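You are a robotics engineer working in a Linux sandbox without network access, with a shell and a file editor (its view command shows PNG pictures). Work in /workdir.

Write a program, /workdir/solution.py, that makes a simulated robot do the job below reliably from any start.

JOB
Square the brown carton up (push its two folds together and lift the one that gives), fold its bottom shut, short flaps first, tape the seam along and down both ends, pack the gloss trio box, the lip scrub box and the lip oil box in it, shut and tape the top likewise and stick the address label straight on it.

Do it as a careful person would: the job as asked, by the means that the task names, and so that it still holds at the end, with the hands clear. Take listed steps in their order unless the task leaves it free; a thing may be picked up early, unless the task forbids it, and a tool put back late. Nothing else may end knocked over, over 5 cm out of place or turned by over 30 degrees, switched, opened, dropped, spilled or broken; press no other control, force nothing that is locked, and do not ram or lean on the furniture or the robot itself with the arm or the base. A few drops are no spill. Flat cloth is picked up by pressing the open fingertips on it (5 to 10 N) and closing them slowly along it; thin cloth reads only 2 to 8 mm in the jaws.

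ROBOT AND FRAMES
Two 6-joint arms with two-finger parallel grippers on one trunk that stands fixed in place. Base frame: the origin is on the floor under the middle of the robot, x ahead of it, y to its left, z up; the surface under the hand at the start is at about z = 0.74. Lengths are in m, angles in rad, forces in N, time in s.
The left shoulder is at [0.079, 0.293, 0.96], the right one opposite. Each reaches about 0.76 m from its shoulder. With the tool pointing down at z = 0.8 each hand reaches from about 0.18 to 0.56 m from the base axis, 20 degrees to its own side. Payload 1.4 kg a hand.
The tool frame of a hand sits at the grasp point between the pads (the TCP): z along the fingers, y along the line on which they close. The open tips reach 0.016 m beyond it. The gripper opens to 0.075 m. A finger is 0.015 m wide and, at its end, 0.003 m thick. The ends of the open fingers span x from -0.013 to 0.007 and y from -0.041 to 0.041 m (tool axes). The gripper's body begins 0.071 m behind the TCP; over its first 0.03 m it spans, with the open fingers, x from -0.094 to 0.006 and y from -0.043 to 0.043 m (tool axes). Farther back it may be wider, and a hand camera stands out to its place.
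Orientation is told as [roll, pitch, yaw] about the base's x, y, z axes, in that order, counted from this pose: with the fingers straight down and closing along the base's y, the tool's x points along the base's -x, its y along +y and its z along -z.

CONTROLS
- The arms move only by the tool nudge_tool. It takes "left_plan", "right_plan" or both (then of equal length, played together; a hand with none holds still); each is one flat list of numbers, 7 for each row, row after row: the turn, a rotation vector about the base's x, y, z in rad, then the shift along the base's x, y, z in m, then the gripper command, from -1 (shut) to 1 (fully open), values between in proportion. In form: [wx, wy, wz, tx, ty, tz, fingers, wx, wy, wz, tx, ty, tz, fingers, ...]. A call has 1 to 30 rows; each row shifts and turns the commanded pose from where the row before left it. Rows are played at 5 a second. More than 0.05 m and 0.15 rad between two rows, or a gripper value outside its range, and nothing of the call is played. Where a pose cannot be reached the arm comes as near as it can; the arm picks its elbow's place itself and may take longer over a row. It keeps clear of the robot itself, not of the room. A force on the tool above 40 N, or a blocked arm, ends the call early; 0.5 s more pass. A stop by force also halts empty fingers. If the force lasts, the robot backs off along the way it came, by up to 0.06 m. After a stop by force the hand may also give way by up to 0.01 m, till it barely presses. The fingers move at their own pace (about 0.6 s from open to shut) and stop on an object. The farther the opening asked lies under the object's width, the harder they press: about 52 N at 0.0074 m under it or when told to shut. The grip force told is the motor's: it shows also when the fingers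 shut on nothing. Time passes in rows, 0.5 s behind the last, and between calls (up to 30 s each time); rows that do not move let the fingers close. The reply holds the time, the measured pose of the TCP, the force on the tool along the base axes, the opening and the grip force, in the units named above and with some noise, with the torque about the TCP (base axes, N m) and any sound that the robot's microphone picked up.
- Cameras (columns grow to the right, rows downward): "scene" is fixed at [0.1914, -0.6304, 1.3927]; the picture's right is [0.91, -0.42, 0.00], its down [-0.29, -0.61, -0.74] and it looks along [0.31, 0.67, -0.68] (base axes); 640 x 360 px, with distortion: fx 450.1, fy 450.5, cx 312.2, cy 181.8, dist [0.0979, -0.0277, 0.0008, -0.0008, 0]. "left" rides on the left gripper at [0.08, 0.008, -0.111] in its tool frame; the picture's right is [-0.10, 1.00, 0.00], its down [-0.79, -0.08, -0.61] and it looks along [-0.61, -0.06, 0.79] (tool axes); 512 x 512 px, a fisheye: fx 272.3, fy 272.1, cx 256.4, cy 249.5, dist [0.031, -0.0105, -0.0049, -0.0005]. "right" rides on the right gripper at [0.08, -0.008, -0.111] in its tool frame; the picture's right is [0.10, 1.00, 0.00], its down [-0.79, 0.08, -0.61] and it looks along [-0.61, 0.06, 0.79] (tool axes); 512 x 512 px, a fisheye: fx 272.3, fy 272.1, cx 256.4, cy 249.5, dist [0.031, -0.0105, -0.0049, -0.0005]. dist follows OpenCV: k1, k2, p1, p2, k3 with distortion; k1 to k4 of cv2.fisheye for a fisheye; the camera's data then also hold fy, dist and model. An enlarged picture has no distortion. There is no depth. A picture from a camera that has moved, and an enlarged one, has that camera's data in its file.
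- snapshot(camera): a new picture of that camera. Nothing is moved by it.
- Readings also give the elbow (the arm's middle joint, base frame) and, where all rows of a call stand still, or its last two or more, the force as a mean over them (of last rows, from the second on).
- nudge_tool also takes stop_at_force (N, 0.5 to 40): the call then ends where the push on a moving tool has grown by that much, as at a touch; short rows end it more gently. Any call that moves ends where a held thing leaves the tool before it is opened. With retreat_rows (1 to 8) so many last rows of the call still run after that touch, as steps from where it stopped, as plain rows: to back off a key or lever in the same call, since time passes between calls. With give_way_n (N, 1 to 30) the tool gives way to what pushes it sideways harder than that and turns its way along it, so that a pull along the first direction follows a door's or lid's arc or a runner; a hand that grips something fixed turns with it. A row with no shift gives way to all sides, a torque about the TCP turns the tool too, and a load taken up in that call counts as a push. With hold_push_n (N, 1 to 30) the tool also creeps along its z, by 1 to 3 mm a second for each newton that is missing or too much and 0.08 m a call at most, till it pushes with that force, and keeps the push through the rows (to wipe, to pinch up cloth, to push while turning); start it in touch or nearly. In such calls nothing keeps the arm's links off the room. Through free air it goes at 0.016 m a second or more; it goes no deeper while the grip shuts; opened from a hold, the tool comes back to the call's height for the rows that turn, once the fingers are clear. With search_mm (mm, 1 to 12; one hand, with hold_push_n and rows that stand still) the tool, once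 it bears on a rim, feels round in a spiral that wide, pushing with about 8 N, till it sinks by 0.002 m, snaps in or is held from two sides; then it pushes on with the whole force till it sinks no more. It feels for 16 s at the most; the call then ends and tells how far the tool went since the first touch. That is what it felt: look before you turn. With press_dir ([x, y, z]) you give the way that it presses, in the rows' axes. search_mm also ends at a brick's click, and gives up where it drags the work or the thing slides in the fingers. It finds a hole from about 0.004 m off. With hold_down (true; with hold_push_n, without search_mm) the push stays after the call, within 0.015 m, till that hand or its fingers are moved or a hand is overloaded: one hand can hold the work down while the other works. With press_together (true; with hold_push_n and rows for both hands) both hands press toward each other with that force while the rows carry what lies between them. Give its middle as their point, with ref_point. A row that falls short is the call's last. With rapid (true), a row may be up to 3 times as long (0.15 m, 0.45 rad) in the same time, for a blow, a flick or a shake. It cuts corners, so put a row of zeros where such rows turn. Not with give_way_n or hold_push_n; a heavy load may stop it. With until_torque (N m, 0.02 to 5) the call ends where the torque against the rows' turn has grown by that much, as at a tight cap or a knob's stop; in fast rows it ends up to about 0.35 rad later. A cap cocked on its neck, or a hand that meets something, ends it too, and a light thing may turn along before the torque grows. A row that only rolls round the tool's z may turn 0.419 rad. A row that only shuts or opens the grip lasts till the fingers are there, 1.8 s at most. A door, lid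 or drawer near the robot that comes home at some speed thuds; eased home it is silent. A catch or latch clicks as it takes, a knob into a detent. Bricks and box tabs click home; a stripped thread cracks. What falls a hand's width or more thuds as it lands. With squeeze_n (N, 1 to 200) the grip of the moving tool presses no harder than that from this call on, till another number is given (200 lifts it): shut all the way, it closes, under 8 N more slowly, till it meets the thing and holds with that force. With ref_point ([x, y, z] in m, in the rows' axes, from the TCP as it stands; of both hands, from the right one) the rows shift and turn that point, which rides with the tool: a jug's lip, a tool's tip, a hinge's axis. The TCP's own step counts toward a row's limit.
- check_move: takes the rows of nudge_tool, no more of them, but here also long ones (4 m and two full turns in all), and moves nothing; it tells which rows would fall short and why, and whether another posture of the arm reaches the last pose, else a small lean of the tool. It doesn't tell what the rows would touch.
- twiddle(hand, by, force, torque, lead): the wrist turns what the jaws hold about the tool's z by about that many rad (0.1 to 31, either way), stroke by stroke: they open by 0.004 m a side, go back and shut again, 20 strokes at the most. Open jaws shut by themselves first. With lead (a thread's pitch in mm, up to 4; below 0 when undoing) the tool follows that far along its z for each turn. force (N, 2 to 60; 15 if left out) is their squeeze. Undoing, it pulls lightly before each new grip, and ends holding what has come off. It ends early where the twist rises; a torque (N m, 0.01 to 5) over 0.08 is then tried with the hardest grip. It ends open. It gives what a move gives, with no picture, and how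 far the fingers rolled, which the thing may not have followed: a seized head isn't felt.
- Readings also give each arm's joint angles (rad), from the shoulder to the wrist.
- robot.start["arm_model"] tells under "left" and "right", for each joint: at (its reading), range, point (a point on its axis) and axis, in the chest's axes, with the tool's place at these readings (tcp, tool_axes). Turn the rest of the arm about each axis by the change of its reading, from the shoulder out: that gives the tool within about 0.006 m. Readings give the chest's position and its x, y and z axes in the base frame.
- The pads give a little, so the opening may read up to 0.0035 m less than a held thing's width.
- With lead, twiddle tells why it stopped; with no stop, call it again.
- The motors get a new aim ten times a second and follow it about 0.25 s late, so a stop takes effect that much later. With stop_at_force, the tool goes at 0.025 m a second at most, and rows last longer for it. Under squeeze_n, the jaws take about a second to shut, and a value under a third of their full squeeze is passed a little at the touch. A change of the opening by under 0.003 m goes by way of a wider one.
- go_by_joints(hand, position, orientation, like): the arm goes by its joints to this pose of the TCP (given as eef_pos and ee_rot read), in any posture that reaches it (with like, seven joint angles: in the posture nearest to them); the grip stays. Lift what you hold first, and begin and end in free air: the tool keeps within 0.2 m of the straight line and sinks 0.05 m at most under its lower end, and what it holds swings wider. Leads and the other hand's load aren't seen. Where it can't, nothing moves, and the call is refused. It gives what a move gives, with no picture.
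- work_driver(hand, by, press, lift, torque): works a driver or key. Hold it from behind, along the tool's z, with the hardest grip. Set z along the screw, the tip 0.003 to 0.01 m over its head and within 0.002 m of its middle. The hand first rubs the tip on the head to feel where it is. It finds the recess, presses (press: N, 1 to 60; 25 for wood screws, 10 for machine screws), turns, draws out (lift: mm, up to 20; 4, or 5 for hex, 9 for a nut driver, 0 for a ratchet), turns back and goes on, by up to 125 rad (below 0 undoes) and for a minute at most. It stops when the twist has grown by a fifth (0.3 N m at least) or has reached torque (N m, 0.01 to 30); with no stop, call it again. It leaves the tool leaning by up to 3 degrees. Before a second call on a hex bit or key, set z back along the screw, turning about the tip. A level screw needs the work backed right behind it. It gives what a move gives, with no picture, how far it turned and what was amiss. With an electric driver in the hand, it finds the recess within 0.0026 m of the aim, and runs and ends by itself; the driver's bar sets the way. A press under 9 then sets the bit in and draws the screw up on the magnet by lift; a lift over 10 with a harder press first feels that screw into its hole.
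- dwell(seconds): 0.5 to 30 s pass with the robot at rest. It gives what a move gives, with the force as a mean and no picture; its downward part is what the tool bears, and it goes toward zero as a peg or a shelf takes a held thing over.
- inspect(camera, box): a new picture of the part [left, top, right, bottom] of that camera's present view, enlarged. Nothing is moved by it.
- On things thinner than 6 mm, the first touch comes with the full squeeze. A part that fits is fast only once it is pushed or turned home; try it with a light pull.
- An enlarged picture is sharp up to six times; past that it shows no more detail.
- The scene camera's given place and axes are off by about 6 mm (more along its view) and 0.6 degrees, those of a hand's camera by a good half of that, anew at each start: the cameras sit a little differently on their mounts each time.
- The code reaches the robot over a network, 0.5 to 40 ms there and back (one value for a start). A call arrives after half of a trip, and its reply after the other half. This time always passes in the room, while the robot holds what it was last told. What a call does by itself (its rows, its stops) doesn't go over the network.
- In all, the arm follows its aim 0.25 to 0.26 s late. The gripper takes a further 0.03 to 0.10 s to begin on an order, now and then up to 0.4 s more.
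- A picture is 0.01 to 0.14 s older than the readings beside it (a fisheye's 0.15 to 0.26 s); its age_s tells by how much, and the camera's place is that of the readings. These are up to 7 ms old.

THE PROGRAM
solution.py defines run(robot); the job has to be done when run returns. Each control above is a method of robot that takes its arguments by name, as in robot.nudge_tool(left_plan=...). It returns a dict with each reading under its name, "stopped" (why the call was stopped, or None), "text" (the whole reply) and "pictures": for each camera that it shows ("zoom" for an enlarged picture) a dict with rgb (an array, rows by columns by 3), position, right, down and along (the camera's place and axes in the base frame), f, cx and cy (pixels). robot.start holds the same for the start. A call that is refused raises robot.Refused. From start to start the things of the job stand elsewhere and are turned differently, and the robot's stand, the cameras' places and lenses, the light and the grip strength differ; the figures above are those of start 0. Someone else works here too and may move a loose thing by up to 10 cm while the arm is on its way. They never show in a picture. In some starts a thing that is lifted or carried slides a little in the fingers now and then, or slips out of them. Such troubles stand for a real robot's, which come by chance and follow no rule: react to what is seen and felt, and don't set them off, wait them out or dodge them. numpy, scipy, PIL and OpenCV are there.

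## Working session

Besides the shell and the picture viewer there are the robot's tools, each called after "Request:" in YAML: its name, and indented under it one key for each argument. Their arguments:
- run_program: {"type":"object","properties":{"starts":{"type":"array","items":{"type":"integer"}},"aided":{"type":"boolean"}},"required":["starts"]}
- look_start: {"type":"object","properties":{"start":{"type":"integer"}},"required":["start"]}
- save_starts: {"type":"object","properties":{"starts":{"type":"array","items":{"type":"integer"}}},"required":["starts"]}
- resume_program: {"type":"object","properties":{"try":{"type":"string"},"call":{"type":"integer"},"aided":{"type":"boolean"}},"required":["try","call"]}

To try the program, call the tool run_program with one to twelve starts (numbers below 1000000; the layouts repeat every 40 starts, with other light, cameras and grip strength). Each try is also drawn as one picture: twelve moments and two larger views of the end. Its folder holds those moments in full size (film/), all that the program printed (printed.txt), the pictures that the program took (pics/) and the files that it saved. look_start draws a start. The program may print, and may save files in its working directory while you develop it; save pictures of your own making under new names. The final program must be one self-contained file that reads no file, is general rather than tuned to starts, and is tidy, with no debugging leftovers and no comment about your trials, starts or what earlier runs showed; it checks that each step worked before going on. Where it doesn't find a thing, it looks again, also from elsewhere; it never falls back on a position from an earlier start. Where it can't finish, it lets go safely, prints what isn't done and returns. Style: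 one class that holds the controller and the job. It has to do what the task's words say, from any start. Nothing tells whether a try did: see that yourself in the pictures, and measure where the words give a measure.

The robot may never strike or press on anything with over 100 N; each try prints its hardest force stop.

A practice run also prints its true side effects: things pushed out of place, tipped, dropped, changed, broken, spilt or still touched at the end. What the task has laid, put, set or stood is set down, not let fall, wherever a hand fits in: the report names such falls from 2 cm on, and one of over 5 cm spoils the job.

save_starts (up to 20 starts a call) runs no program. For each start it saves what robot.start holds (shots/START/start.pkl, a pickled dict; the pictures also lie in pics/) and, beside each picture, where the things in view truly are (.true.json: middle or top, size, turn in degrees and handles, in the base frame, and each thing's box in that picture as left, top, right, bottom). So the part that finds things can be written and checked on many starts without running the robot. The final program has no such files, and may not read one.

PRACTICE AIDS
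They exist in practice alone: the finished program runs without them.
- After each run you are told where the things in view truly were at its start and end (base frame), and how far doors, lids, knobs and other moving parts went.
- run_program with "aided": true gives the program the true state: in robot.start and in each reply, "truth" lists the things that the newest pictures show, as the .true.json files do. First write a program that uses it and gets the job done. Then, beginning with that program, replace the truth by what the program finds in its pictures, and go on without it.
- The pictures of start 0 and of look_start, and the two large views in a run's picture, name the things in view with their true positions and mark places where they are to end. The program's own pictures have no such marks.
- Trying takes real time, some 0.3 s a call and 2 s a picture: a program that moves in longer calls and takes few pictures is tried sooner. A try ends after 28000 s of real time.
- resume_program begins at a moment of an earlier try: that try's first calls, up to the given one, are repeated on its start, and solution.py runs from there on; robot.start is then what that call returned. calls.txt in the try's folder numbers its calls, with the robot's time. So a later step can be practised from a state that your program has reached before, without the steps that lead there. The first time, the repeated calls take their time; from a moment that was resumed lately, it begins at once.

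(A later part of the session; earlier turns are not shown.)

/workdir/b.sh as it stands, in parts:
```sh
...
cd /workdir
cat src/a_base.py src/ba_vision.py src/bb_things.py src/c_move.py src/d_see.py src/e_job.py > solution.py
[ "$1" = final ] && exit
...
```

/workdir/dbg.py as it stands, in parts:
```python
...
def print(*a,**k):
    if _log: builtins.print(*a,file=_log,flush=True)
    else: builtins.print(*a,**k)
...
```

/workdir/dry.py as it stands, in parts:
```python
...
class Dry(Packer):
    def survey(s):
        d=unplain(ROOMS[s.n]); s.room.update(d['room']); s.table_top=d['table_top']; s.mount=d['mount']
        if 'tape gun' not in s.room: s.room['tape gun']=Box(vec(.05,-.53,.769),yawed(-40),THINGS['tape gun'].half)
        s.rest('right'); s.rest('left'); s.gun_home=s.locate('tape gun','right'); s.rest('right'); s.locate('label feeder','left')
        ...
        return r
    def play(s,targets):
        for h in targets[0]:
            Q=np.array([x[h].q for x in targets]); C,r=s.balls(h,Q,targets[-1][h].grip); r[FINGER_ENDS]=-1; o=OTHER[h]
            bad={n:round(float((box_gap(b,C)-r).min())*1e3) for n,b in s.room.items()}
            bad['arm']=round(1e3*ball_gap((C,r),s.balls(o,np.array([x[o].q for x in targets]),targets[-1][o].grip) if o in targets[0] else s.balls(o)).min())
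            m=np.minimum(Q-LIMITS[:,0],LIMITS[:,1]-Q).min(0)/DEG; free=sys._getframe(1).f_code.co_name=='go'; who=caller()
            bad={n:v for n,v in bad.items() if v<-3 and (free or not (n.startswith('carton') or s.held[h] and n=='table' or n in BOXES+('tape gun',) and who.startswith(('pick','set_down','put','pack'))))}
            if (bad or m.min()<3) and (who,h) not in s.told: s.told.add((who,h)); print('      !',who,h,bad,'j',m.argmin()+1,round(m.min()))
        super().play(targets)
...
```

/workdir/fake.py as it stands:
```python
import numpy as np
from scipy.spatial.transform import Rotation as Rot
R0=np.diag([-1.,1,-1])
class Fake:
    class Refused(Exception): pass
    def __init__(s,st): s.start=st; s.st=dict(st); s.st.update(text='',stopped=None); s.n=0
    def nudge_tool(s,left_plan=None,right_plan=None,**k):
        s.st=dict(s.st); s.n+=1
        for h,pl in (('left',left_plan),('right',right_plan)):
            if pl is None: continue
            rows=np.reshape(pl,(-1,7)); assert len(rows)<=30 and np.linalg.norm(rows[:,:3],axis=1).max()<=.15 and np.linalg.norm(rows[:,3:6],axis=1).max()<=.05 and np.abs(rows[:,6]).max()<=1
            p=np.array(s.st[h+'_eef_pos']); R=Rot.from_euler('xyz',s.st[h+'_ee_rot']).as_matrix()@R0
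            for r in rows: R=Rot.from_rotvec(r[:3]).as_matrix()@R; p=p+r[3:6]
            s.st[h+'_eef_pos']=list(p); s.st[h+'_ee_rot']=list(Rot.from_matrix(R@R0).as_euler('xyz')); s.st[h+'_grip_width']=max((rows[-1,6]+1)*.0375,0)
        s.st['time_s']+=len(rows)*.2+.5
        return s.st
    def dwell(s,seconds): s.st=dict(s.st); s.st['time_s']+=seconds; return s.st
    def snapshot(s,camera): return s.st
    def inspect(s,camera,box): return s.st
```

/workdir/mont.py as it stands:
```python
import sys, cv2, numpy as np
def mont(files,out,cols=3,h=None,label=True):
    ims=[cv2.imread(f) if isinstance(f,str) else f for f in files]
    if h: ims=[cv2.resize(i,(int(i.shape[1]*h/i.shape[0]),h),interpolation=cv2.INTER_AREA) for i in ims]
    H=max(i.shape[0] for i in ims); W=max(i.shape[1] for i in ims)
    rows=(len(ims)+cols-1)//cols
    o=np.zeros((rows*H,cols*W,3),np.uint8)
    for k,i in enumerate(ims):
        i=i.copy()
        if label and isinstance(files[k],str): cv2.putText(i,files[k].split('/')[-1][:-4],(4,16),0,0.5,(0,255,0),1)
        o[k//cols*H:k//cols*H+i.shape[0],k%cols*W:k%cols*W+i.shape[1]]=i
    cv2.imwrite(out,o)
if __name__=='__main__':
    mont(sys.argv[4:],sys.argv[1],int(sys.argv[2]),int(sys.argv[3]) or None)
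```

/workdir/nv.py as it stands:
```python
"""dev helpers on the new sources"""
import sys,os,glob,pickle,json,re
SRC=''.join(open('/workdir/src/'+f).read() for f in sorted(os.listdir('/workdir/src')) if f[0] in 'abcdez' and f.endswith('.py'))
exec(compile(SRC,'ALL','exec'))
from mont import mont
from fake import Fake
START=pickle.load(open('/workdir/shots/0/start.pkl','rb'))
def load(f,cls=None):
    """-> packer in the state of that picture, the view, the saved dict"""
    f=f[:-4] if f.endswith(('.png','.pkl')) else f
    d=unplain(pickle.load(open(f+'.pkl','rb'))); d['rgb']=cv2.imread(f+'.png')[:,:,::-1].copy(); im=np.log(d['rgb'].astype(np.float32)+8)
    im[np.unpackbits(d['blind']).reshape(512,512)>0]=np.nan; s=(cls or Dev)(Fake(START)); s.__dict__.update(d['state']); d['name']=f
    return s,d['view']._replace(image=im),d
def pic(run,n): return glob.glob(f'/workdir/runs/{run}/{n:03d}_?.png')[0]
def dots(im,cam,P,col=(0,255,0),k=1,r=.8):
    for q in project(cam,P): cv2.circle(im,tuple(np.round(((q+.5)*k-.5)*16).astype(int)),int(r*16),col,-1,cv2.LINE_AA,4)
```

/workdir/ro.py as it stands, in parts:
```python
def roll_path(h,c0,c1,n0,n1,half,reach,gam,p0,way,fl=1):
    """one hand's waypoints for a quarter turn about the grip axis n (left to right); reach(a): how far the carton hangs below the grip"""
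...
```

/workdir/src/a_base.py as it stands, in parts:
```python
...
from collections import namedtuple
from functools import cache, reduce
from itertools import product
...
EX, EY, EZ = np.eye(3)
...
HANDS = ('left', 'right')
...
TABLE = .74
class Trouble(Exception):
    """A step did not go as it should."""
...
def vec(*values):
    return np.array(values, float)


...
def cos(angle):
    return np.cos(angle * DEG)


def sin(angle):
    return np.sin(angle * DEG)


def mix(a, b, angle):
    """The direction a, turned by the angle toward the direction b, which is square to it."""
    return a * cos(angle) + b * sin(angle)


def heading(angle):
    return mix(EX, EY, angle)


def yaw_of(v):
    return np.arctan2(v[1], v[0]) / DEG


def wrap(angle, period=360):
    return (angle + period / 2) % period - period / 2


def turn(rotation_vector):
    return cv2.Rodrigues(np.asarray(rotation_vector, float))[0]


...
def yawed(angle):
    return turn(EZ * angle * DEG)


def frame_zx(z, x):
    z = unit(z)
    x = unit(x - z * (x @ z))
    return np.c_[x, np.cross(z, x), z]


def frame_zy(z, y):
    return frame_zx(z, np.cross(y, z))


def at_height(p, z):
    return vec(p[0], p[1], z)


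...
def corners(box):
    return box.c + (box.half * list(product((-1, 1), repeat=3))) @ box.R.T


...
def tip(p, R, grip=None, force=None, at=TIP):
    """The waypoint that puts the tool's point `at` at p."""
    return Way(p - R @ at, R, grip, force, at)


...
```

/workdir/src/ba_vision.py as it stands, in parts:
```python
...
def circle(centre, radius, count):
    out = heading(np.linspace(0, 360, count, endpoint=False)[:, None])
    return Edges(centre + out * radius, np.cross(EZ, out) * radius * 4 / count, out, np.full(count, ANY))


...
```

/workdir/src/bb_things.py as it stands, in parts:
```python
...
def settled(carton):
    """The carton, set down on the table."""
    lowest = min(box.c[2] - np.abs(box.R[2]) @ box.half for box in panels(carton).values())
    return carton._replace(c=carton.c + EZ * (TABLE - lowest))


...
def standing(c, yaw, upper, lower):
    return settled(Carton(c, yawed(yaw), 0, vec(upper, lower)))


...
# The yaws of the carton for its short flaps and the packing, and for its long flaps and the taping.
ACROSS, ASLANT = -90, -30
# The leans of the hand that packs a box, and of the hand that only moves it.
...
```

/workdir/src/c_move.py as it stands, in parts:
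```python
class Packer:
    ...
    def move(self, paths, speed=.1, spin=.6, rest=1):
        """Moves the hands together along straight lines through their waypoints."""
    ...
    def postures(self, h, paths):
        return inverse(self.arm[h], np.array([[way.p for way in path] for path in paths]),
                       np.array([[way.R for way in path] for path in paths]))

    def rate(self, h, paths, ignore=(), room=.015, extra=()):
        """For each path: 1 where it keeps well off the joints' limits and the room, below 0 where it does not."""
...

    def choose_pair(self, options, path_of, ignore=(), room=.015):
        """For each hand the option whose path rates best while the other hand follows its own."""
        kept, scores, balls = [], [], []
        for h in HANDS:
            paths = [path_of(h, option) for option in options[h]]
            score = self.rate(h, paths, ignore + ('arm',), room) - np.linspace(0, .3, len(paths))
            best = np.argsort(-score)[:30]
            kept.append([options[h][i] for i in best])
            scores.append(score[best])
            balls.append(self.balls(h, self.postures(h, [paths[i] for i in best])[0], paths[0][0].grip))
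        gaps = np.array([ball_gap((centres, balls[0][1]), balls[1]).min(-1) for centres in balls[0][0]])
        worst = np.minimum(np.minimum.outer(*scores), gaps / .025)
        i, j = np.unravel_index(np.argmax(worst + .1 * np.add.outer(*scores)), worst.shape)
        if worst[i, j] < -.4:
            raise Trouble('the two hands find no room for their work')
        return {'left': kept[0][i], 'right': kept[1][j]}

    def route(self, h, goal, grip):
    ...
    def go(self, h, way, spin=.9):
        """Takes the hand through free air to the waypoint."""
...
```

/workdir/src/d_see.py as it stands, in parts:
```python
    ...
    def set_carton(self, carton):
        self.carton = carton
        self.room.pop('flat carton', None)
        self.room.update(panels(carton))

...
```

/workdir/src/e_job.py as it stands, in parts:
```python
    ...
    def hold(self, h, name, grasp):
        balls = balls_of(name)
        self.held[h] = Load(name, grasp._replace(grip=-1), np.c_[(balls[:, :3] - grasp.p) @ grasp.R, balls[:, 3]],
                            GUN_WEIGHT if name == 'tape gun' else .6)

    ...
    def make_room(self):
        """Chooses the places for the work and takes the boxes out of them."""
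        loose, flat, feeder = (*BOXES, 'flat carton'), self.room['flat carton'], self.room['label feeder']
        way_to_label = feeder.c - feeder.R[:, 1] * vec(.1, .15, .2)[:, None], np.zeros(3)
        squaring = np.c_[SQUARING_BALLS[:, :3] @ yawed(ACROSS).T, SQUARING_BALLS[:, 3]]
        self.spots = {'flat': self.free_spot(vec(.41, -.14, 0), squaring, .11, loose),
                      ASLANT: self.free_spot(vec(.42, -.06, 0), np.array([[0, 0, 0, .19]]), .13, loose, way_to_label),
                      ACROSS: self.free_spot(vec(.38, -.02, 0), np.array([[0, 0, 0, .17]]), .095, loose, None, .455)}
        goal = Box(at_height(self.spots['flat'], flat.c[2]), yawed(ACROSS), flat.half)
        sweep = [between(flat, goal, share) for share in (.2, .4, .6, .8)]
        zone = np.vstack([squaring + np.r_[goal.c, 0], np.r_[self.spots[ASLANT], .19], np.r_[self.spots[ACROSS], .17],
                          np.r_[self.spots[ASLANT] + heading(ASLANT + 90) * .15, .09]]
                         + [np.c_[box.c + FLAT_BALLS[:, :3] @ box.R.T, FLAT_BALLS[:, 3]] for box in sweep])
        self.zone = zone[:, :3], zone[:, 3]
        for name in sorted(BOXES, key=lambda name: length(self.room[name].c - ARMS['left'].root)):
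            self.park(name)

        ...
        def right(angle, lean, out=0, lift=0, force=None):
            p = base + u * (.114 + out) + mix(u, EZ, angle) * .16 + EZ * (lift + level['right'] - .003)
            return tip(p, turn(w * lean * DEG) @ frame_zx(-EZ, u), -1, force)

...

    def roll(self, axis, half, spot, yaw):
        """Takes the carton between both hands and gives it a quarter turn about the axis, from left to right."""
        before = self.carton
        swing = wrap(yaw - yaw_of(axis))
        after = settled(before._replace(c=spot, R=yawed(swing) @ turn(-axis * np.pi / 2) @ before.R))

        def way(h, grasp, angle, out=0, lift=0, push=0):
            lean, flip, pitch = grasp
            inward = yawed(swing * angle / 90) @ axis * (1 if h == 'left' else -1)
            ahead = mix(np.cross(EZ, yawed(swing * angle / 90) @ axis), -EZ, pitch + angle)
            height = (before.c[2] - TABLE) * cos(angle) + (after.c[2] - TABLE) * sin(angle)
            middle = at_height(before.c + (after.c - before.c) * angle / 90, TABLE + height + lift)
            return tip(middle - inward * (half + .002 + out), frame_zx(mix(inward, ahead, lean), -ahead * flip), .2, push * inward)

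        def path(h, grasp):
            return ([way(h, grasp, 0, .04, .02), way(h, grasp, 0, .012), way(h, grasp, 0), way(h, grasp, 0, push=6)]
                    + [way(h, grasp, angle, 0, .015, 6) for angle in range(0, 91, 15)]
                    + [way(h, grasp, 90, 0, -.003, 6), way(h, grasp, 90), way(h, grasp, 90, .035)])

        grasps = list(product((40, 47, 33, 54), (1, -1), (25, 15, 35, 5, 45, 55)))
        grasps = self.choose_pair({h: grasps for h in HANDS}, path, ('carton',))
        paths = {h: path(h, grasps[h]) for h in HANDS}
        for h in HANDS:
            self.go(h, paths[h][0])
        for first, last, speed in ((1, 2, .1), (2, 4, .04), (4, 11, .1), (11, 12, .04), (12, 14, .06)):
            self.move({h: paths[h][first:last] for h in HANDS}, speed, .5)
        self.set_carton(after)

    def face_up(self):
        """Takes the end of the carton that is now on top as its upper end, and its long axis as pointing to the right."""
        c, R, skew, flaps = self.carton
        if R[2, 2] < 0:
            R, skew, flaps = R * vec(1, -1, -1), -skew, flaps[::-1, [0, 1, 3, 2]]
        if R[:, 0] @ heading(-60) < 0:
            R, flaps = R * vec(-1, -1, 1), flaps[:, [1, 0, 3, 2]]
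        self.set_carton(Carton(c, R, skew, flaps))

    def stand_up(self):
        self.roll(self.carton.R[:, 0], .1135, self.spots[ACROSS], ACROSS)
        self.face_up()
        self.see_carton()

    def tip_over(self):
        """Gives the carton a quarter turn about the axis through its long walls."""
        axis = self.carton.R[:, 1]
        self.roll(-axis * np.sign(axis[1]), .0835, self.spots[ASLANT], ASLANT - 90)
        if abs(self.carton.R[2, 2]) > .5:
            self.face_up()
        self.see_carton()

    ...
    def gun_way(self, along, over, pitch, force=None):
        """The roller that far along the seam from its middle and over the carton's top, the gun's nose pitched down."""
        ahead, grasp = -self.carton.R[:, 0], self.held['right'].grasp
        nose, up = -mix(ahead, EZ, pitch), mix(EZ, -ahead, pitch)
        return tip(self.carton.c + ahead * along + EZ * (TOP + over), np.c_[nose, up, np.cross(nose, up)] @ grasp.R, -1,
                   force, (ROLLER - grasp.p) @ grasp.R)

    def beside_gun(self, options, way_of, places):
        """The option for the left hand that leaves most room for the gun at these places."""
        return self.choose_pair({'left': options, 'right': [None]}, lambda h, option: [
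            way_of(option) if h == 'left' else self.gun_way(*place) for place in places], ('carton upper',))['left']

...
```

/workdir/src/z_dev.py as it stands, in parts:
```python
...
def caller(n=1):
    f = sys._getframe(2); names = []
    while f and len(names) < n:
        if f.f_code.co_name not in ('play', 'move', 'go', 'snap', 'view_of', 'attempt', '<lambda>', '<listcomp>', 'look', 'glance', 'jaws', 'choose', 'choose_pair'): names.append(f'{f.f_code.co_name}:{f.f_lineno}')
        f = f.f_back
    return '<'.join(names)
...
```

```bash
cd /workdir; cat > t23.py <<'E'
from nv import *
class T(Packer):
    def choose_pair(s,options,path_of,ignore=(),room=.015):
        s.out=[]
        for h in HANDS:
            P=[path_of(h,o) for o in options[h]]; sc=s.rate(h,P,ignore+('arm',),room); i=sc.argmax(); q,m=s.postures(h,[P[i]]); j=np.unravel_index(np.minimum(q-LIMITS[:,0],LIMITS[:,1]-q)[0].argmin(),q[0].shape)
            s.out.append(f"{sc[i]*100:4.0f} {I(options[h][i]):8} m{m.min()/DEG:3.0f} j{j[1]+1}@{j[0]:<2}")
        raise Trouble
s=T(Fake(START))
for x,y in ((.42,-.07),(.38,-.07),(.45,-.07),(.42,0)):
  for y0,y1 in ((-120,-120),(-120,-104),(-120,-90),(-104,-104),(-104,-90),(-90,-90)):
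    o=f'{x},{y} {y0}->{y1} '
    for k in (0,1):
        c=standing(vec(x,y,0),y0+90,SHUT,OPEN)
        if k: c=settled(c._replace(R=turn(-heading(y0)*np.pi/2)@c.R))
        s.set_carton(c)
        try: s.roll(heading(y0),.0835,vec(x,y,0),y1)
        except Trouble: o+=' || '+' | '.join(s.out)
    print(o)
print('tape')
for t in (10,15,20):
 s.hold('right','tape gun',Way(vec(-.045,-.017,-.004),frame_zy(mix(-EZ,EX,t),-EY),.6))
 for lower in (OPEN,SHUT):
  for x,y in ((.42,-.07),(.38,-.07),(.45,-.07),(.42,0),(.45,-.02),(.38,-.14)):
    o=f't{t} {lower[0]} {x},{y}'
    for yaw in (-15,-23,-30,-38,-45):
        s.set_carton(standing(vec(x,y,0),yaw,SHUT,lower)); P=[s.gun_way(*p) for p in ((-.165,-.045,72),(-.125,0,72),(-.02,.012,78),(.03,.012,62),(.113,.012,40),(.125,-.05,40),(.125,-.05,56),(.16,.05,55))]
        q,m=s.postures('right',[P]); j=np.unravel_index(np.minimum(q-LIMITS[:,0],LIMITS[:,1]-q)[0].argmin(),q[0].shape); o+=f" | {yaw}: {m.min()/DEG:3.0f} j{j[1]+1}@{j[0]}"
    if t==15 or x==.42 and y<0: print(o)
E
python3 t23.py
```

```text
0.42,-0.07 -120->-120  ||  -83 54,-1,5  m-17 j4@13 |   82 47,-1,55 m 16 j3@0  ||  -23 54,-1,5  m -5 j4@2  |   95 54,-1,55 m 19 j4@13
0.42,-0.07 -120->-104  ||   89 40,1,5   m 18 j5@0  |   47 54,-1,35 m  9 j4@13 ||  100 47,1,15  m 22 j4@13 |   39 54,-1,35 m  8 j3@0 
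0.42,-0.07 -120->-90  ||  100 47,-1,15 m 22 j4@2  |   16 54,-1,25 m  3 j4@13 ||  100 54,-1,25 m 22 j4@10 |   18 54,-1,25 m  4 j3@0 
0.42,-0.07 -104->-104  ||   83 33,1,15  m 17 j4@13 |   57 33,1,35  m 11 j6@8  ||   72 40,1,15  m 14 j4@2  |   57 40,1,35  m 11 j6@7 
0.42,-0.07 -104->-90  ||  100 40,-1,25 m 27 j4@2  |   17 54,1,25  m  3 j3@0  ||  100 40,-1,25 m 22 j4@2  |   35 40,1,35  m  7 j4@13
0.42,-0.07 -90->-90  ||  100 47,-1,25 m 20 j3@0  |   54 33,1,15  m 11 j4@2  ||  100 40,-1,35 m 21 j4@13 |   94 40,1,25  m 19 j4@13
0.38,-0.07 -120->-120  ||   24 47,1,5   m  5 j4@13 |   79 54,-1,55 m 16 j4@13 ||   45 40,1,5   m  9 j4@13 |   69 54,-1,55 m 14 j3@0 
0.38,-0.07 -120->-104  ||  100 47,1,15  m 21 j6@10 |   28 54,-1,35 m  6 j3@0  ||  100 47,1,15  m 21 j6@10 |   42 54,-1,45 m  8 j3@0 
0.38,-0.07 -120->-90  ||  100 47,-1,25 m 21 j6@0  |    2 54,-1,25 m  0 j3@0  ||  100 47,-1,25 m 21 j6@0  |   17 54,-1,35 m  3 j3@0 
0.38,-0.07 -104->-104  ||   69 33,1,25  m 14 j4@13 |   57 33,1,45  m 11 j3@1  ||   97 40,1,25  m 19 j4@13 |   52 47,1,55  m 10 j6@6 
0.38,-0.07 -104->-90  ||  100 40,-1,25 m 20 j4@2  |   37 33,1,35  m  7 j4@13 ||  100 40,-1,35 m 27 j3@0  |   23 40,1,35  m  5 j3@0 
0.38,-0.07 -90->-90  ||   82 33,-1,45 m 16 j4@13 |   83 40,1,25  m 17 j4@13 ||  100 33,-1,45 m 20 j3@0  |   74 40,1,35  m 15 j4@13
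0.45,-0.07 -120->-120  || -148 54,-1,5  m-30 j4@13 |   93 54,-1,45 m 19 j4@13 ||  -89 54,-1,5  m-18 j4@13 |   94 47,-1,55 m 19 j3@0 
0.45,-0.07 -120->-104  ||  100 47,1,5   m 21 j4@2  |   45 54,-1,25 m  9 j3@0  ||   93 47,1,5   m 19 j4@2  |   61 54,-1,35 m 12 j3@0 
0.45,-0.07 -120->-90  ||  100 47,-1,15 m 21 j6@0  |    5 54,-1,15 m  1 j4@1  ||  100 47,-1,15 m 21 j6@0  |   31 54,-1,25 m  6 j4@13
0.45,-0.07 -104->-104  ||   60 33,1,5   m 12 j4@2  |   62 33,-1,35 m 12 j3@0  ||   65 40,1,15  m 13 j4@13 |   63 54,-1,35 m 13 j3@0 
0.45,-0.07 -104->-90  ||  100 40,-1,25 m 20 j4@13 |   27 33,1,25  m  5 j4@13 ||  100 40,-1,25 m 27 j4@2  |   31 54,-1,25 m  6 j4@13
0.45,-0.07 -90->-90  ||  100 40,-1,25 m 20 j4@13 |   80 33,1,15  m 16 j4@2  ||  100 33,-1,35 m 20 j4@13 |   64 40,1,25  m 13 j4@13
0.42,0 -120->-120  ||  -36 54,-1,5  m -7 j4@13 |  100 47,-1,55 m 23 j5@10 ||  -10 54,1,5   m -2 j4@13 |  100 47,-1,55 m 22 j3@0 
0.42,0 -120->-104  ||   79 47,1,5   m 16 j4@2  |   90 54,-1,35 m 18 j4@10 ||   81 54,1,15  m 16 j4@13 |  100 54,-1,35 m 20 j3@0 
0.42,0 -120->-90  ||   90 54,-1,15 m 18 j6@0  |   60 47,-1,25 m 12 j3@0  ||   88 40,1,35  m 18 j4@13 |   87 54,-1,25 m 17 j3@0 
0.42,0 -104->-104  ||   36 47,1,15  m  7 j4@13 |   80 54,-1,35 m 16 j3@0  ||   72 40,1,15  m 14 j4@13 |   86 47,-1,45 m 17 j3@0 
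0.42,0 -104->-90  ||   91 33,-1,25 m 18 j6@0  |   43 54,-1,25 m  9 j4@10 ||  100 40,-1,25 m 23 j6@0  |   50 54,-1,25 m 10 j3@0 
0.42,0 -90->-90  ||   86 33,1,25  m 17 j6@8  |   86 33,1,25  m 17 j6@8  ||   83 40,1,35  m 17 j6@7  |   83 40,1,35  m 17 j6@7 
tape
t10 0 0.42,-0.07 | -15:  11 j3@5 | -23:  18 j3@5 | -30:  25 j3@5 | -38:  35 j3@5 | -45:  42 j5@5
t10 90 0.42,-0.07 | -15:  -1 j3@5 | -23:   8 j3@5 | -30:  17 j3@6 | -38:  24 j4@5 | -45:  29 j4@5
t15 0 0.42,-0.07 | -15:  15 j3@5 | -23:  22 j3@5 | -30:  30 j3@5 | -38:  40 j3@5 | -45:  38 j5@5
t15 0 0.38,-0.07 | -15:  15 j3@5 | -23:  22 j3@5 | -30:  30 j3@5 | -38:  37 j5@5 | -45:  32 j5@5
t15 0 0.45,-0.07 | -15:  15 j3@5 | -23:  22 j3@5 | -30:  30 j3@5 | -38:  40 j3@5 | -45:  43 j5@5
t15 0 0.42,0 | -15:  26 j3@5 | -23:  35 j3@5 | -30:  44 j3@5 | -38:  43 j5@5 | -45:  37 j5@5
t15 0 0.45,-0.02 | -15:  23 j3@5 | -23:  32 j3@5 | -30:  41 j3@5 | -38:  48 j5@5 | -45:  42 j5@5
t15 0 0.38,-0.14 | -15:  10 j3@5 | -23:  13 j3@5 | -30:  18 j3@5 | -38:  26 j3@5 | -45:  32 j5@5
t15 90 0.42,-0.07 | -15:   2 j3@5 | -23:  12 j3@5 | -30:  21 j3@5 | -38:  30 j3@6 | -45:  38 j3@6
t15 90 0.38,-0.07 | -15:   2 j3@5 | -23:  12 j3@5 | -30:  20 j3@6 | -38:  28 j3@6 | -45:  32 j5@5
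t15 90 0.45,-0.07 | -15:   3 j3@5 | -23:  12 j3@5 | -30:  22 j3@5 | -38:  32 j3@6 | -45:  39 j4@5
t15 90 0.42,0 | -15:  16 j3@5 | -23:  27 j3@5 | -30:  35 j4@5 | -38:  41 j4@5 | -45:  37 j5@5
t15 90 0.45,-0.02 | -15:  13 j3@5 | -23:  23 j3@5 | -30:  32 j4@5 | -38:  38 j4@5 | -45:  42 j5@5
t15 90 0.38,-0.14 | -15:  -7 j3@5 | -23:  -1 j3@5 | -30:   7 j3@5 | -38:  15 j3@6 | -45:  22 j3@6
t20 0 0.42,-0.07 | -15:  19 j3@5 | -23:  26 j3@5 | -30:  34 j3@5 | -38:  40 j5@5 | -45:  35 j5@5
t20 90 0.42,-0.07 | -15:   6 j3@5 | -23:  16 j3@5 | -30:  25 j3@5 | -38:  34 j3@6 | -45:  35 j5@5
```

```bash
cd /workdir; python3 - <<'E'
def sub(f,a,b):
    s=open('/workdir/src/'+f).read(); assert a in s,(f,a); open('/workdir/src/'+f,'w').write(s.replace(a,b,1))
sub('e_job.py','def roll(self, axis, half, spot, yaw):','def roll(self, axis, half, spot, yaw, sense=1):')
sub('e_job.py','turn(-axis * np.pi / 2)','turn(-sense * axis * np.pi / 2)')
sub('e_job.py','-EZ, pitch + angle)','-EZ, pitch + 45 + sense * (angle - 45))')
sub('e_job.py','product((40, 47, 33, 54), (1, -1), (25, 15, 35, 5, 45, 55))','product((40, 47, 33, 54, 26), (1, -1), (25, 15, 35, 5, 45, 55))')
s=open('t23.py').read().split("for x,y in")[0]+'''
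for x,y in ((.42,-.07),(.36,-.09),(.46,-.07),(.42,0)):
  for y0,y1 in ((-120,-112),(-120,-104),(-120,-96),(-125,-104),(-104,-104),(-104,-110)):
    o=f'{x},{y} {y0}->{y1} '
    for k in (1,-1):
        c=standing(vec(x,y,0),y0+90,SHUT,OPEN)
        if y0>-110: c=settled(c._replace(R=turn(-k*heading(y0)*np.pi/2)@c.R))
        s.set_carton(c)
        try: s.roll(heading(y0),.0835,vec(.41,-.05,0),y1,k)
        except Trouble: o+=' || '+' | '.join(s.out)
    print(o)
'''
open('t23.py','w').write(s)
E
python3 t23.py
```

```text
0.42,-0.07 -120->-112  ||   65 47,1,5   m 13 j4@13 |   69 54,-1,45 m 14 j4@13 || -126 54,1,5   m-25 j4@0  |   58 54,-1,45 m 12 j3@13
0.42,-0.07 -120->-104  ||   89 40,1,5   m 18 j5@0  |   48 54,-1,35 m 10 j3@0  || -126 54,1,5   m-25 j4@0  |   75 40,-1,55 m 15 j3@13
0.42,-0.07 -120->-96  ||  100 47,-1,15 m 22 j4@2  |   23 54,-1,25 m  5 j3@0  || -126 54,1,5   m-25 j4@13 |   96 40,-1,55 m 19 j4@0 
0.42,-0.07 -125->-104  ||  100 47,1,5   m 21 j5@0  |   62 54,-1,35 m 12 j3@0  || -188 54,-1,5  m-38 j4@13 |   86 47,-1,55 m 17 j3@13
0.42,-0.07 -104->-104  ||   72 40,1,15  m 14 j4@2  |   71 26,-1,55 m 14 j5@10 ||   17 40,1,15  m  3 j4@11 |   41 40,1,45  m  8 j6@8 
0.42,-0.07 -104->-110  ||   46 54,1,15  m  9 j4@2  |   91 40,-1,55 m 18 j4@13 ||   37 47,1,15  m  7 j4@11 |   -0 40,-1,45 m -0 j4@0 
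0.36,-0.09 -120->-112  ||   44 40,1,5   m  9 j4@2  |   36 54,-1,45 m  7 j3@0  ||   14 40,1,5   m  3 j4@0  |   58 54,-1,45 m 12 j3@13
0.36,-0.09 -120->-104  ||   79 33,1,15  m 16 j5@0  |    9 47,-1,45 m  2 j3@1  ||   -3 33,1,5   m -1 j4@0  |   75 40,-1,55 m 15 j3@13
0.36,-0.09 -120->-96  ||   90 33,-1,15 m 18 j4@2  |    6 54,-1,35 m  1 j4@10 ||  -30 26,1,5   m -6 j4@0  |   83 33,-1,55 m 17 j5@2 
0.36,-0.09 -125->-104  ||   78 40,1,15  m 16 j4@13 |   -0 47,-1,45 m  3 j3@0  ||  -51 47,1,5   m-10 j4@0  |   86 47,-1,55 m 17 j3@13
0.36,-0.09 -104->-104  ||   42 40,1,25  m  8 j4@13 |   48 40,1,55  m 10 j3@2  ||   56 47,1,25  m 11 j4@0  |   43 47,1,45  m  9 j6@9 
0.36,-0.09 -104->-110  ||   28 33,1,15  m  6 j4@2  |   40 47,-1,55 m  8 j3@1  ||   74 26,-1,25 m 15 j4@0  |   15 40,-1,45 m  3 j4@13
0.46,-0.07 -120->-112  ||   71 54,1,5   m 14 j4@13 |   82 47,-1,45 m 16 j3@0  || -216 54,-1,5  m-43 j4@0  |   50 54,-1,45 m 10 j4@0 
0.46,-0.07 -120->-104  ||  100 47,1,5   m 22 j4@2  |   69 54,-1,35 m 14 j4@13 || -216 54,-1,5  m-43 j4@13 |   75 40,-1,55 m 15 j4@0 
0.46,-0.07 -120->-96  ||  100 47,-1,15 m 21 j6@0  |   53 54,-1,25 m 11 j3@0  || -216 54,-1,5  m-43 j4@13 |   82 26,-1,45 m 16 j5@0 
0.46,-0.07 -125->-104  ||  100 54,1,5   m 23 j4@2  |   69 54,-1,35 m 14 j4@13 || -277 54,-1,5  m-55 j4@13 |   86 47,-1,55 m 17 j3@13
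0.46,-0.07 -104->-104  ||  100 40,1,15  m 22 j4@2  |   99 33,-1,45 m 20 j3@0  ||   -3 26,1,5   m -1 j4@11 |   13 40,1,45  m  3 j4@0 
0.46,-0.07 -104->-110  ||   59 33,1,5   m 12 j4@2  |  100 47,-1,45 m 20 j3@0  ||   12 26,1,5   m  7 j4@11 |  -11 47,1,45  m -2 j4@0 
0.42,0 -120->-112  ||   65 47,1,5   m 13 j4@13 |  100 54,-1,35 m 22 j3@0  || -119 54,-1,5  m-24 j4@0  |   91 54,-1,55 m 18 j3@13
0.42,0 -120->-104  ||   79 47,1,5   m 16 j4@2  |   90 54,-1,25 m 18 j3@0  || -119 54,-1,5  m-24 j4@0  |   95 54,-1,55 m 19 j4@0 
0.42,0 -120->-96  ||   90 54,-1,15 m 18 j6@0  |   79 54,-1,25 m 16 j4@13 || -129 54,1,5   m-26 j4@0  |  100 47,-1,55 m 23 j5@2 
0.42,0 -125->-104  ||   80 54,1,5   m 16 j4@2  |  100 54,-1,25 m 23 j3@0  || -170 54,-1,5  m-34 j4@0  |  100 54,-1,55 m 20 j3@13
0.42,0 -104->-104  ||   86 40,1,15  m 17 j4@2  |   73 54,-1,35 m 15 j3@0  ||   13 40,1,15  m  3 j4@0  |   63 26,-1,55 m 13 j5@2 
0.42,0 -104->-110  ||   46 47,1,15  m  9 j4@13 |  100 54,-1,45 m 20 j4@13 ||   16 47,1,15  m  3 j4@0  |   33 33,-1,55 m  7 j3@13
```

```bash
cd /workdir; python3 - <<'E'
def sub(f,a,b):
    s=open('/workdir/src/'+f).read(); assert a in s,(f,a); open('/workdir/src/'+f,'w').write(s.replace(a,b,1))
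s=open('src/e_job.py').read(); a=s.index('    def roll(self'); b=s.index('    def face_up')
s=s[:a]+'''    def roll_path(self, axis, half, after, h, grasp):
        """One hand's waypoints for a quarter turn of the carton about the axis, which runs from left to right."""
        before, (lean, flip, pitch) = self.carton, grasp
        swing = wrap(yaw_of(after.R @ (axis @ before.R)) - yaw_of(axis))

        def way(angle, out=0, lift=0, push=0):
            across = heading(yaw_of(axis) + swing * angle / 90)
            inward, ahead = across if h == 'left' else -across, mix(np.cross(EZ, across), -EZ, pitch + angle)
            height = (before.c[2] - TABLE) * cos(angle) + (after.c[2] - TABLE) * sin(angle)
            middle = at_height(before.c + (after.c - before.c) * angle / 90, TABLE + height + lift)
            return tip(middle - inward * (half + .002 + out), frame_zx(mix(inward, ahead, lean), -ahead * flip), .2, push * inward)

        return ([way(0, .04, .02), way(0, .012), way(0), way(0, push=6)] + [way(angle, 0, .015, 6) for angle in range(0, 91, 15)]
                + [way(90, 0, -.003, 6), way(90), way(90, .035)])

    def roll(self, axis, half, yaws):
        """Takes the carton between both hands and tips it forward by a quarter turn; its axis ends at one of the yaws."""
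        grasps, plans = list(product((40, 47, 33, 54), (1, -1), (25, 15, 35, 5, 45, 55))), []
        for yaw, spot in product(yaws, (self.spots[ACROSS], self.spots[ASLANT])):
            R = yawed(yaw - yaw_of(axis)) @ turn(-axis * np.pi / 2) @ self.carton.R
            after = settled(self.carton._replace(c=spot, R=R))
            path = partial(self.roll_path, axis, half, after)
            plans.append((*self.rate_pair({h: grasps for h in HANDS}, path, ('carton',)), path, after))
            if plans[-1][0] > .45:
                break
        score, grasps, path, after = max(plans, key=lambda plan: plan[0])
        if score < -.4:
            raise Trouble('the hands find no way to turn the carton')
        paths = {h: path(h, grasps[h]) for h in HANDS}
        for h in HANDS:
            self.go(h, paths[h][0])
        for first, last, speed in ((1, 2, .1), (2, 4, .04), (4, 11, .1), (11, 12, .04), (12, 14, .06)):
            self.move({h: paths[h][first:last] for h in HANDS}, speed, .5)
        self.set_carton(after)

'''+s[b:]
s=s.replace("self.roll(self.carton.R[:, 0], .1135, self.spots[ACROSS], ACROSS)","self.roll(self.carton.R[:, 0], .1135, (ACROSS, ACROSS - 10))")
s=s.replace(".0835, self.spots[ASLANT], ASLANT - 90)",".0835, (-106, -112, -100))").replace("vec(.42, -.06, 0)","vec(.42, -.04, 0)")
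open('src/e_job.py','w').write(s)
sub('a_base.py','cache, reduce','cache, partial, reduce')
sub('bb_things.py','-90, -30','-90, -32')
sub('c_move.py','''    def choose_pair(self, options, path_of, ignore=(), room=.015):
        """For each hand the option whose path rates best while the other hand follows its own."""
''','''    def rate_pair(self, options, path_of, ignore=(), room=.015):
        """The best rating of two paths that the hands follow together, and each hand's option for it."""
''')
sub('c_move.py','''        if worst[i, j] < -.4:
            raise Trouble('the two hands find no room for their work')
        return {'left': kept[0][i], 'right': kept[1][j]}
''','''        return worst[i, j], {'left': kept[0][i], 'right': kept[1][j]}

    def choose_pair(self, options, path_of, ignore=(), room=.015):
        score, chosen = self.rate_pair(options, path_of, ignore, room)
        if score < -.4:
            raise Trouble('the two hands find no room for their work')
        return chosen
''')
s=open('dry.py').read().replace("""    def play(s""","""    def rate_pair(s,*a):
        r=super().rate_pair(*a)
        if caller().startswith('roll') and r[0]<.45: print('      roll',round(r[0],2),r[1])
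        return r
    def play(s""")
open('dry.py','w').write(s)
E
V=1 timeout 550 python3 dry.py 1 2>&1 | cut -c1-220 | tail -n +12
```

```text
  fold the bottom's short flaps 86 s 4 cpu
  fold the bottom's long flaps 78 s 5 cpu
   pick tape gun 509,-567 -5
    put 422,-516 41
   pick tape gun 422,-516 41
      pair beside_gun:1556 100,-3 gap 21
    put 422,-516 41
  tape the bottom 151 s 5 cpu
  tip the carton on its end 32 s 5 cpu
      roll 0.04 {'left': (54, 1, 25), 'right': (40, -1, 55)}
      roll 0.38 {'left': (40, 1, 15), 'right': (47, -1, 45)}
      roll 0.3 {'left': (47, 1, 15), 'right': (47, -1, 55)}
      roll -0.17 {'left': (40, 1, 15), 'right': (40, -1, 55)}
      roll 0.38 {'left': (40, -1, 25), 'right': (47, -1, 45)}
      roll 0.16 {'left': (40, 1, 15), 'right': (40, -1, 45)}
  stand the carton on its bottom 31 s 10 cpu
   pick gloss trio box 350,300 0
      choose pack:1665 0.33
  pack the gloss trio box 60 s 4 cpu
   pick lip oil box 470,350 -173
      choose pack:1665 0.3
  pack the lip oil box 34 s 2 cpu
   pick lip scrub box 491,247 -56
  pack the lip scrub box 33 s 2 cpu
  fold the top's short flaps 89 s 4 cpu
  fold the top's long flaps 81 s 6 cpu
   pick tape gun 422,-516 41
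      pair beside_gun:1556 100,-3 gap 21
    put 422,-516 41
  tape the top 119 s 5 cpu
   pick tape gun 422,-516 41
    put 509,-567 -5
      ! put:1185 right {} j 3 0
      ! put:1187 right {} j 4 -1
  put the tape gun back 34 s 2 cpu
  stick the label on 78 s 4 cpu
   sim 1100 calls 437
```

```bash
cd /workdir; sed -i "s/for place in places\], ('carton upper',))\['left'\]/for place in places], ('carton',))['left']/" src/e_job.py; export OMP_NUM_THREADS=1 OPENBLAS_NUM_THREADS=1; (timeout 570 python3 dry.py 3 6 9 13 15 16 > v/d1.txt 2>&1 &  timeout 570 python3 dry.py 21 27 29 33 39 > v/d2.txt 2>&1; wait); cat v/d1.txt v/d2.txt | cut -c1-200 | grep -v "^      roll" 
```

```text
== layout 3
      choose rake:1213 -0.1
   slide lip oil box 195,151 -105 -> 135,218 ['1,1/25/0'] {}
      ! slide:1193 left {'trunk': -12} j 3 18
      ! slide:1195 left {'trunk': -47} j 3 14
      ! slide:1197 left {'trunk': -47, 'side wall': -5} j 3 5
      ! slide:1200 left {'trunk': -47, 'side wall': -96} j 3 -2
      ! locate:1092 left {'trunk': -15, 'side wall': -65} j 3 12
      choose rake:1213 -0.13
   slide lip oil box 135,218 -105 -> 74,284 ['1,1/10/0'] {}
      choose rake:1213 -1.0
  TROUBLE make room the left hand finds no room for its work ['make_room:1271', 'park:1225', 'rake:1213', 'choose:29', 'choose:803']
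Not done: make room; square the carton up; stand the carton bottom up; fold the bottom's short flaps; fold the bottom's long flaps; tape the bottom; tip the carton on its end; stand the carton on its 
   sim 54 calls 20
== layout 6
   slide lip oil box 682,16 -44 -> 600,53 ['2,1/48/-90'] {}
      choose park:1232 0.06
      ! put:1185 left {'trunk': -35} j 3 5
      ! set_down:1174 left {'trunk': -45} j 3 -1
      ! set_down:1178 left {'trunk': -34} j 3 -4
      ! set_down:1181 left {'trunk': -19} j 3 -4
      ! set_down:1182 left {'trunk': -19} j 3 -4
      ! put:1187 left {'trunk': -43} j 3 -2
      choose rake:1213 -0.04
   slide lip oil box 220,370 69 -> 138,334 ['1,-1/10/90'] {}
      ! slide:1197 left {'trunk': -34} j 3 6
      ! slide:1200 left {'trunk': -42} j 3 -1
      ! locate:1092 left {'trunk': -21} j 4 11
      choose rake:1213 -0.06
   slide lip oil box 138,334 69 -> 55,298 ['1,-1/10/0'] {}
      ! slide:1193 left {'trunk': -31} j 3 7
      ! slide:1195 left {'trunk': -42} j 3 5
      choose rake:1213 -0.15
   slide lip oil box 55,298 69 -> 138,334 ['-1,1/10/90'] {}
  TROUBLE make room the left arm cannot reach a place on its way ['make_room:1271', 'park:1225', 'rake:1215', 'slide:21', 'slide:1197', 'move:756']
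      ! rest:906 left {'trunk': -45} j 3 -1
Not done: make room; square the carton up; stand the carton bottom up; fold the bottom's short flaps; fold the bottom's long flaps; tape the bottom; tip the carton on its end; stand the carton on its 
   sim 170 calls 69
== layout 9
  TROUBLE make room the lip oil box cannot be put out of the way ['make_room:1271', 'park:1233']
Not done: make room; square the carton up; stand the carton bottom up; fold the bottom's short flaps; fold the bottom's long flaps; tape the bottom; tip the carton on its end; stand the carton on its 
   sim 168 calls 92
== layout 13
  TROUBLE make room the gloss trio box cannot be put out of the way ['make_room:1271', 'park:1233']
Not done: make room; square the carton up; stand the carton bottom up; fold the bottom's short flaps; fold the bottom's long flaps; tape the bottom; tip the carton on its end; stand the carton on its 
   sim 141 calls 79
== layout 15
   spots {'flat': '37,-18', -32: '42,-10', -90: '33,-5'}
   slide flat carton 298,-175 -110 -> 370,-180 ['-16,0/10/0', '16,9/10/0'] {}
      ! square:1315 left {'label feeder': -13} j 4 63
      ! square:1322 left {'label feeder': -12} j 5 67
      ! square:1325 left {'label feeder': -18} j 5 51
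      ! square:1326 left {'label feeder': -31} j 4 31
      choose pack:1665 0.1
      choose pack:1665 0.3
  TROUBLE tape the top the two hands find no room for their work ['tape:1639', 'lay_tape:1612', 'hold_beside_seam:1579', 'beside_gun:1556', 'choose_pair:31', 'choose_pair:824']
Not done: tape the top; put the tape gun back; stick the label on
   sim 927 calls 358
== layout 16
   spots {'flat': '45,-14', -32: '47,-4', -90: '44,5'}
   slide flat carton 515,-211 -114 -> 450,-140 ['-16,0/38/0', '16,0/10/0'] {}
      choose place_carton:1405 -0.34
  TROUBLE fold the bottom's long flaps the left hand finds no room for its work ['fold_long_flaps:1514', 'place_carton:1405', 'choose:29', 'choose:803']
Not done: fold the bottom's long flaps; tape the bottom; tip the carton on its end; stand the carton on its bottom; pack the gloss trio box; pack the lip oil box; pack the lip scrub box; fold the top'
   sim 304 calls 115
== layout 21
   slide gloss trio box 665,297 100 -> 575,297 ['0,-1/25/90'] {}
   spots {'flat': '41,-14', -32: '41,-8', -90: '38,-2'}
   slide flat carton 477,-221 -126 -> 410,-140 ['-16,0/38/45', '16,0/10/0'] {}
      choose pack:1665 0.33
      choose pack:1665 0.3
   sim 1116 calls 443
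== layout 27
   spots {'flat': '39,-14', -32: '39,-12', -90: '38,-2'}
   slide flat carton 445,-308 -83 -> 390,-140 ['-16,0/25/0', '16,0/10/0'] {}
      choose pick:1144 0.3
      choose pack:1665 0.33
      choose pack:1665 0.3
      choose place_carton:1405 -0.14
      ! place_carton:1412 left {'arm': -22} j 3 20
      ! place_carton:1414 left {'arm': -24} j 3 22
      ! place_carton:1415 left {'arm': -24} j 3 22
  TROUBLE fold the top's long flaps the left arm cannot reach a place on its way ['fold_long_flaps:1514', 'place_carton:1416', 'move:756']
Not done: fold the top's long flaps; tape the top; put the tape gun back; stick the label on
   sim 751 calls 299
== layout 29
   spots {'flat': '41,-14', -32: '42,-4', -90: '38,-2'}
   slide flat carton 513,-220 -93 -> 410,-140 ['-16,0/25/45', '16,0/10/0'] {'leaflet': 5}
      ! square:1326 left {'label feeder': -17} j 4 23
      choose pack:1665 0.3
   sim 1070 calls 422
== layout 33
   spots {'flat': '41,-14', -32: '42,-4', -90: '38,-2'}
   slide flat carton 563,-230 -69 -> 410,-140 ['-16,0/25/45', '16,0/25/0'] {}
      choose pack:1665 0.33
      choose pack:1665 0.3
  TROUBLE put the tape gun back the right arm cannot reach its place ['put_gun_back:1544', 'shift_gun:1524', 'put:17', 'put:1185', 'go:862']
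Not done: put the tape gun back; stick the label on
   sim 1022 calls 413
== layout 39
      choose pick:1144 0.28
   spots {'flat': '37,-14', -32: '38,-8', -90: '36,-2'}
   slide flat carton 466,-249 -99 -> 370,-140 ['-16,0/25/0', '16,0/10/0'] {}
      choose pack:1665 0.33
      choose pack:1665 0.3
   sim 1092 calls 435
```

```bash
cd /workdir; cat > top.py <<'E'
def topview(s,title=''):
    k=420; im=np.full((int(1.15*k),int(1.45*k),3),255,np.uint8)
    px=lambda p:np.round(np.stack([(.6-p[...,1])*k,(1.-p[...,0])*k],-1)).astype(np.int32)
    def box(b,col,w=1): cv2.polylines(im,[cv2.convexHull(px(corners(b)))],True,col,w)
    if s.zone:
        for c,r in zip(*s.zone): cv2.circle(im,px(c),int(r*k),(200,255,200),-1)
    box(s.table_top,(0,140,200),2)
    for n,b in s.room.items():
        if n not in('table','mast'): box(b,{'gloss trio box':(200,0,255),'lip oil box':(0,200,220),'lip scrub box':(0,160,0),'tape gun':(0,0,255),'label feeder':(0,0,0)}.get(n,(150,150,150)),2)
    for n,p in s.spots.items():
        if not isinstance(p,Box): cv2.circle(im,px(p),3,(255,0,0),-1)
    for h in HANDS: cv2.circle(im,px(ARMS[h].root),4,(0,0,0),-1); cv2.circle(im,px(ARMS[h].root),int(.46*k),(230,200,200),1)
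    cv2.putText(im,title,(5,20),0,.7,(0,0,0),2); return im
E
cat > t24.py <<'E'
import sys; A=sys.argv[1:]; sys.argv=sys.argv[:1]
exec(open('dry.py').read()); exec(open('top.py').read()); ims=[]
for n in map(int,A):
    s=Dry(Fake(pickle.load(open(f'shots/{n}/start.pkl','rb')))); s.n=n; s.w=0; s.told=set(); s.survey(); s.park=lambda n:0; s.make_room(); ims.append(topview(s,str(n)))
mont(ims,'v/m.png',3)
E
python3 t24.py 3 6 9 13 15 27
```

```text
(no output)
```

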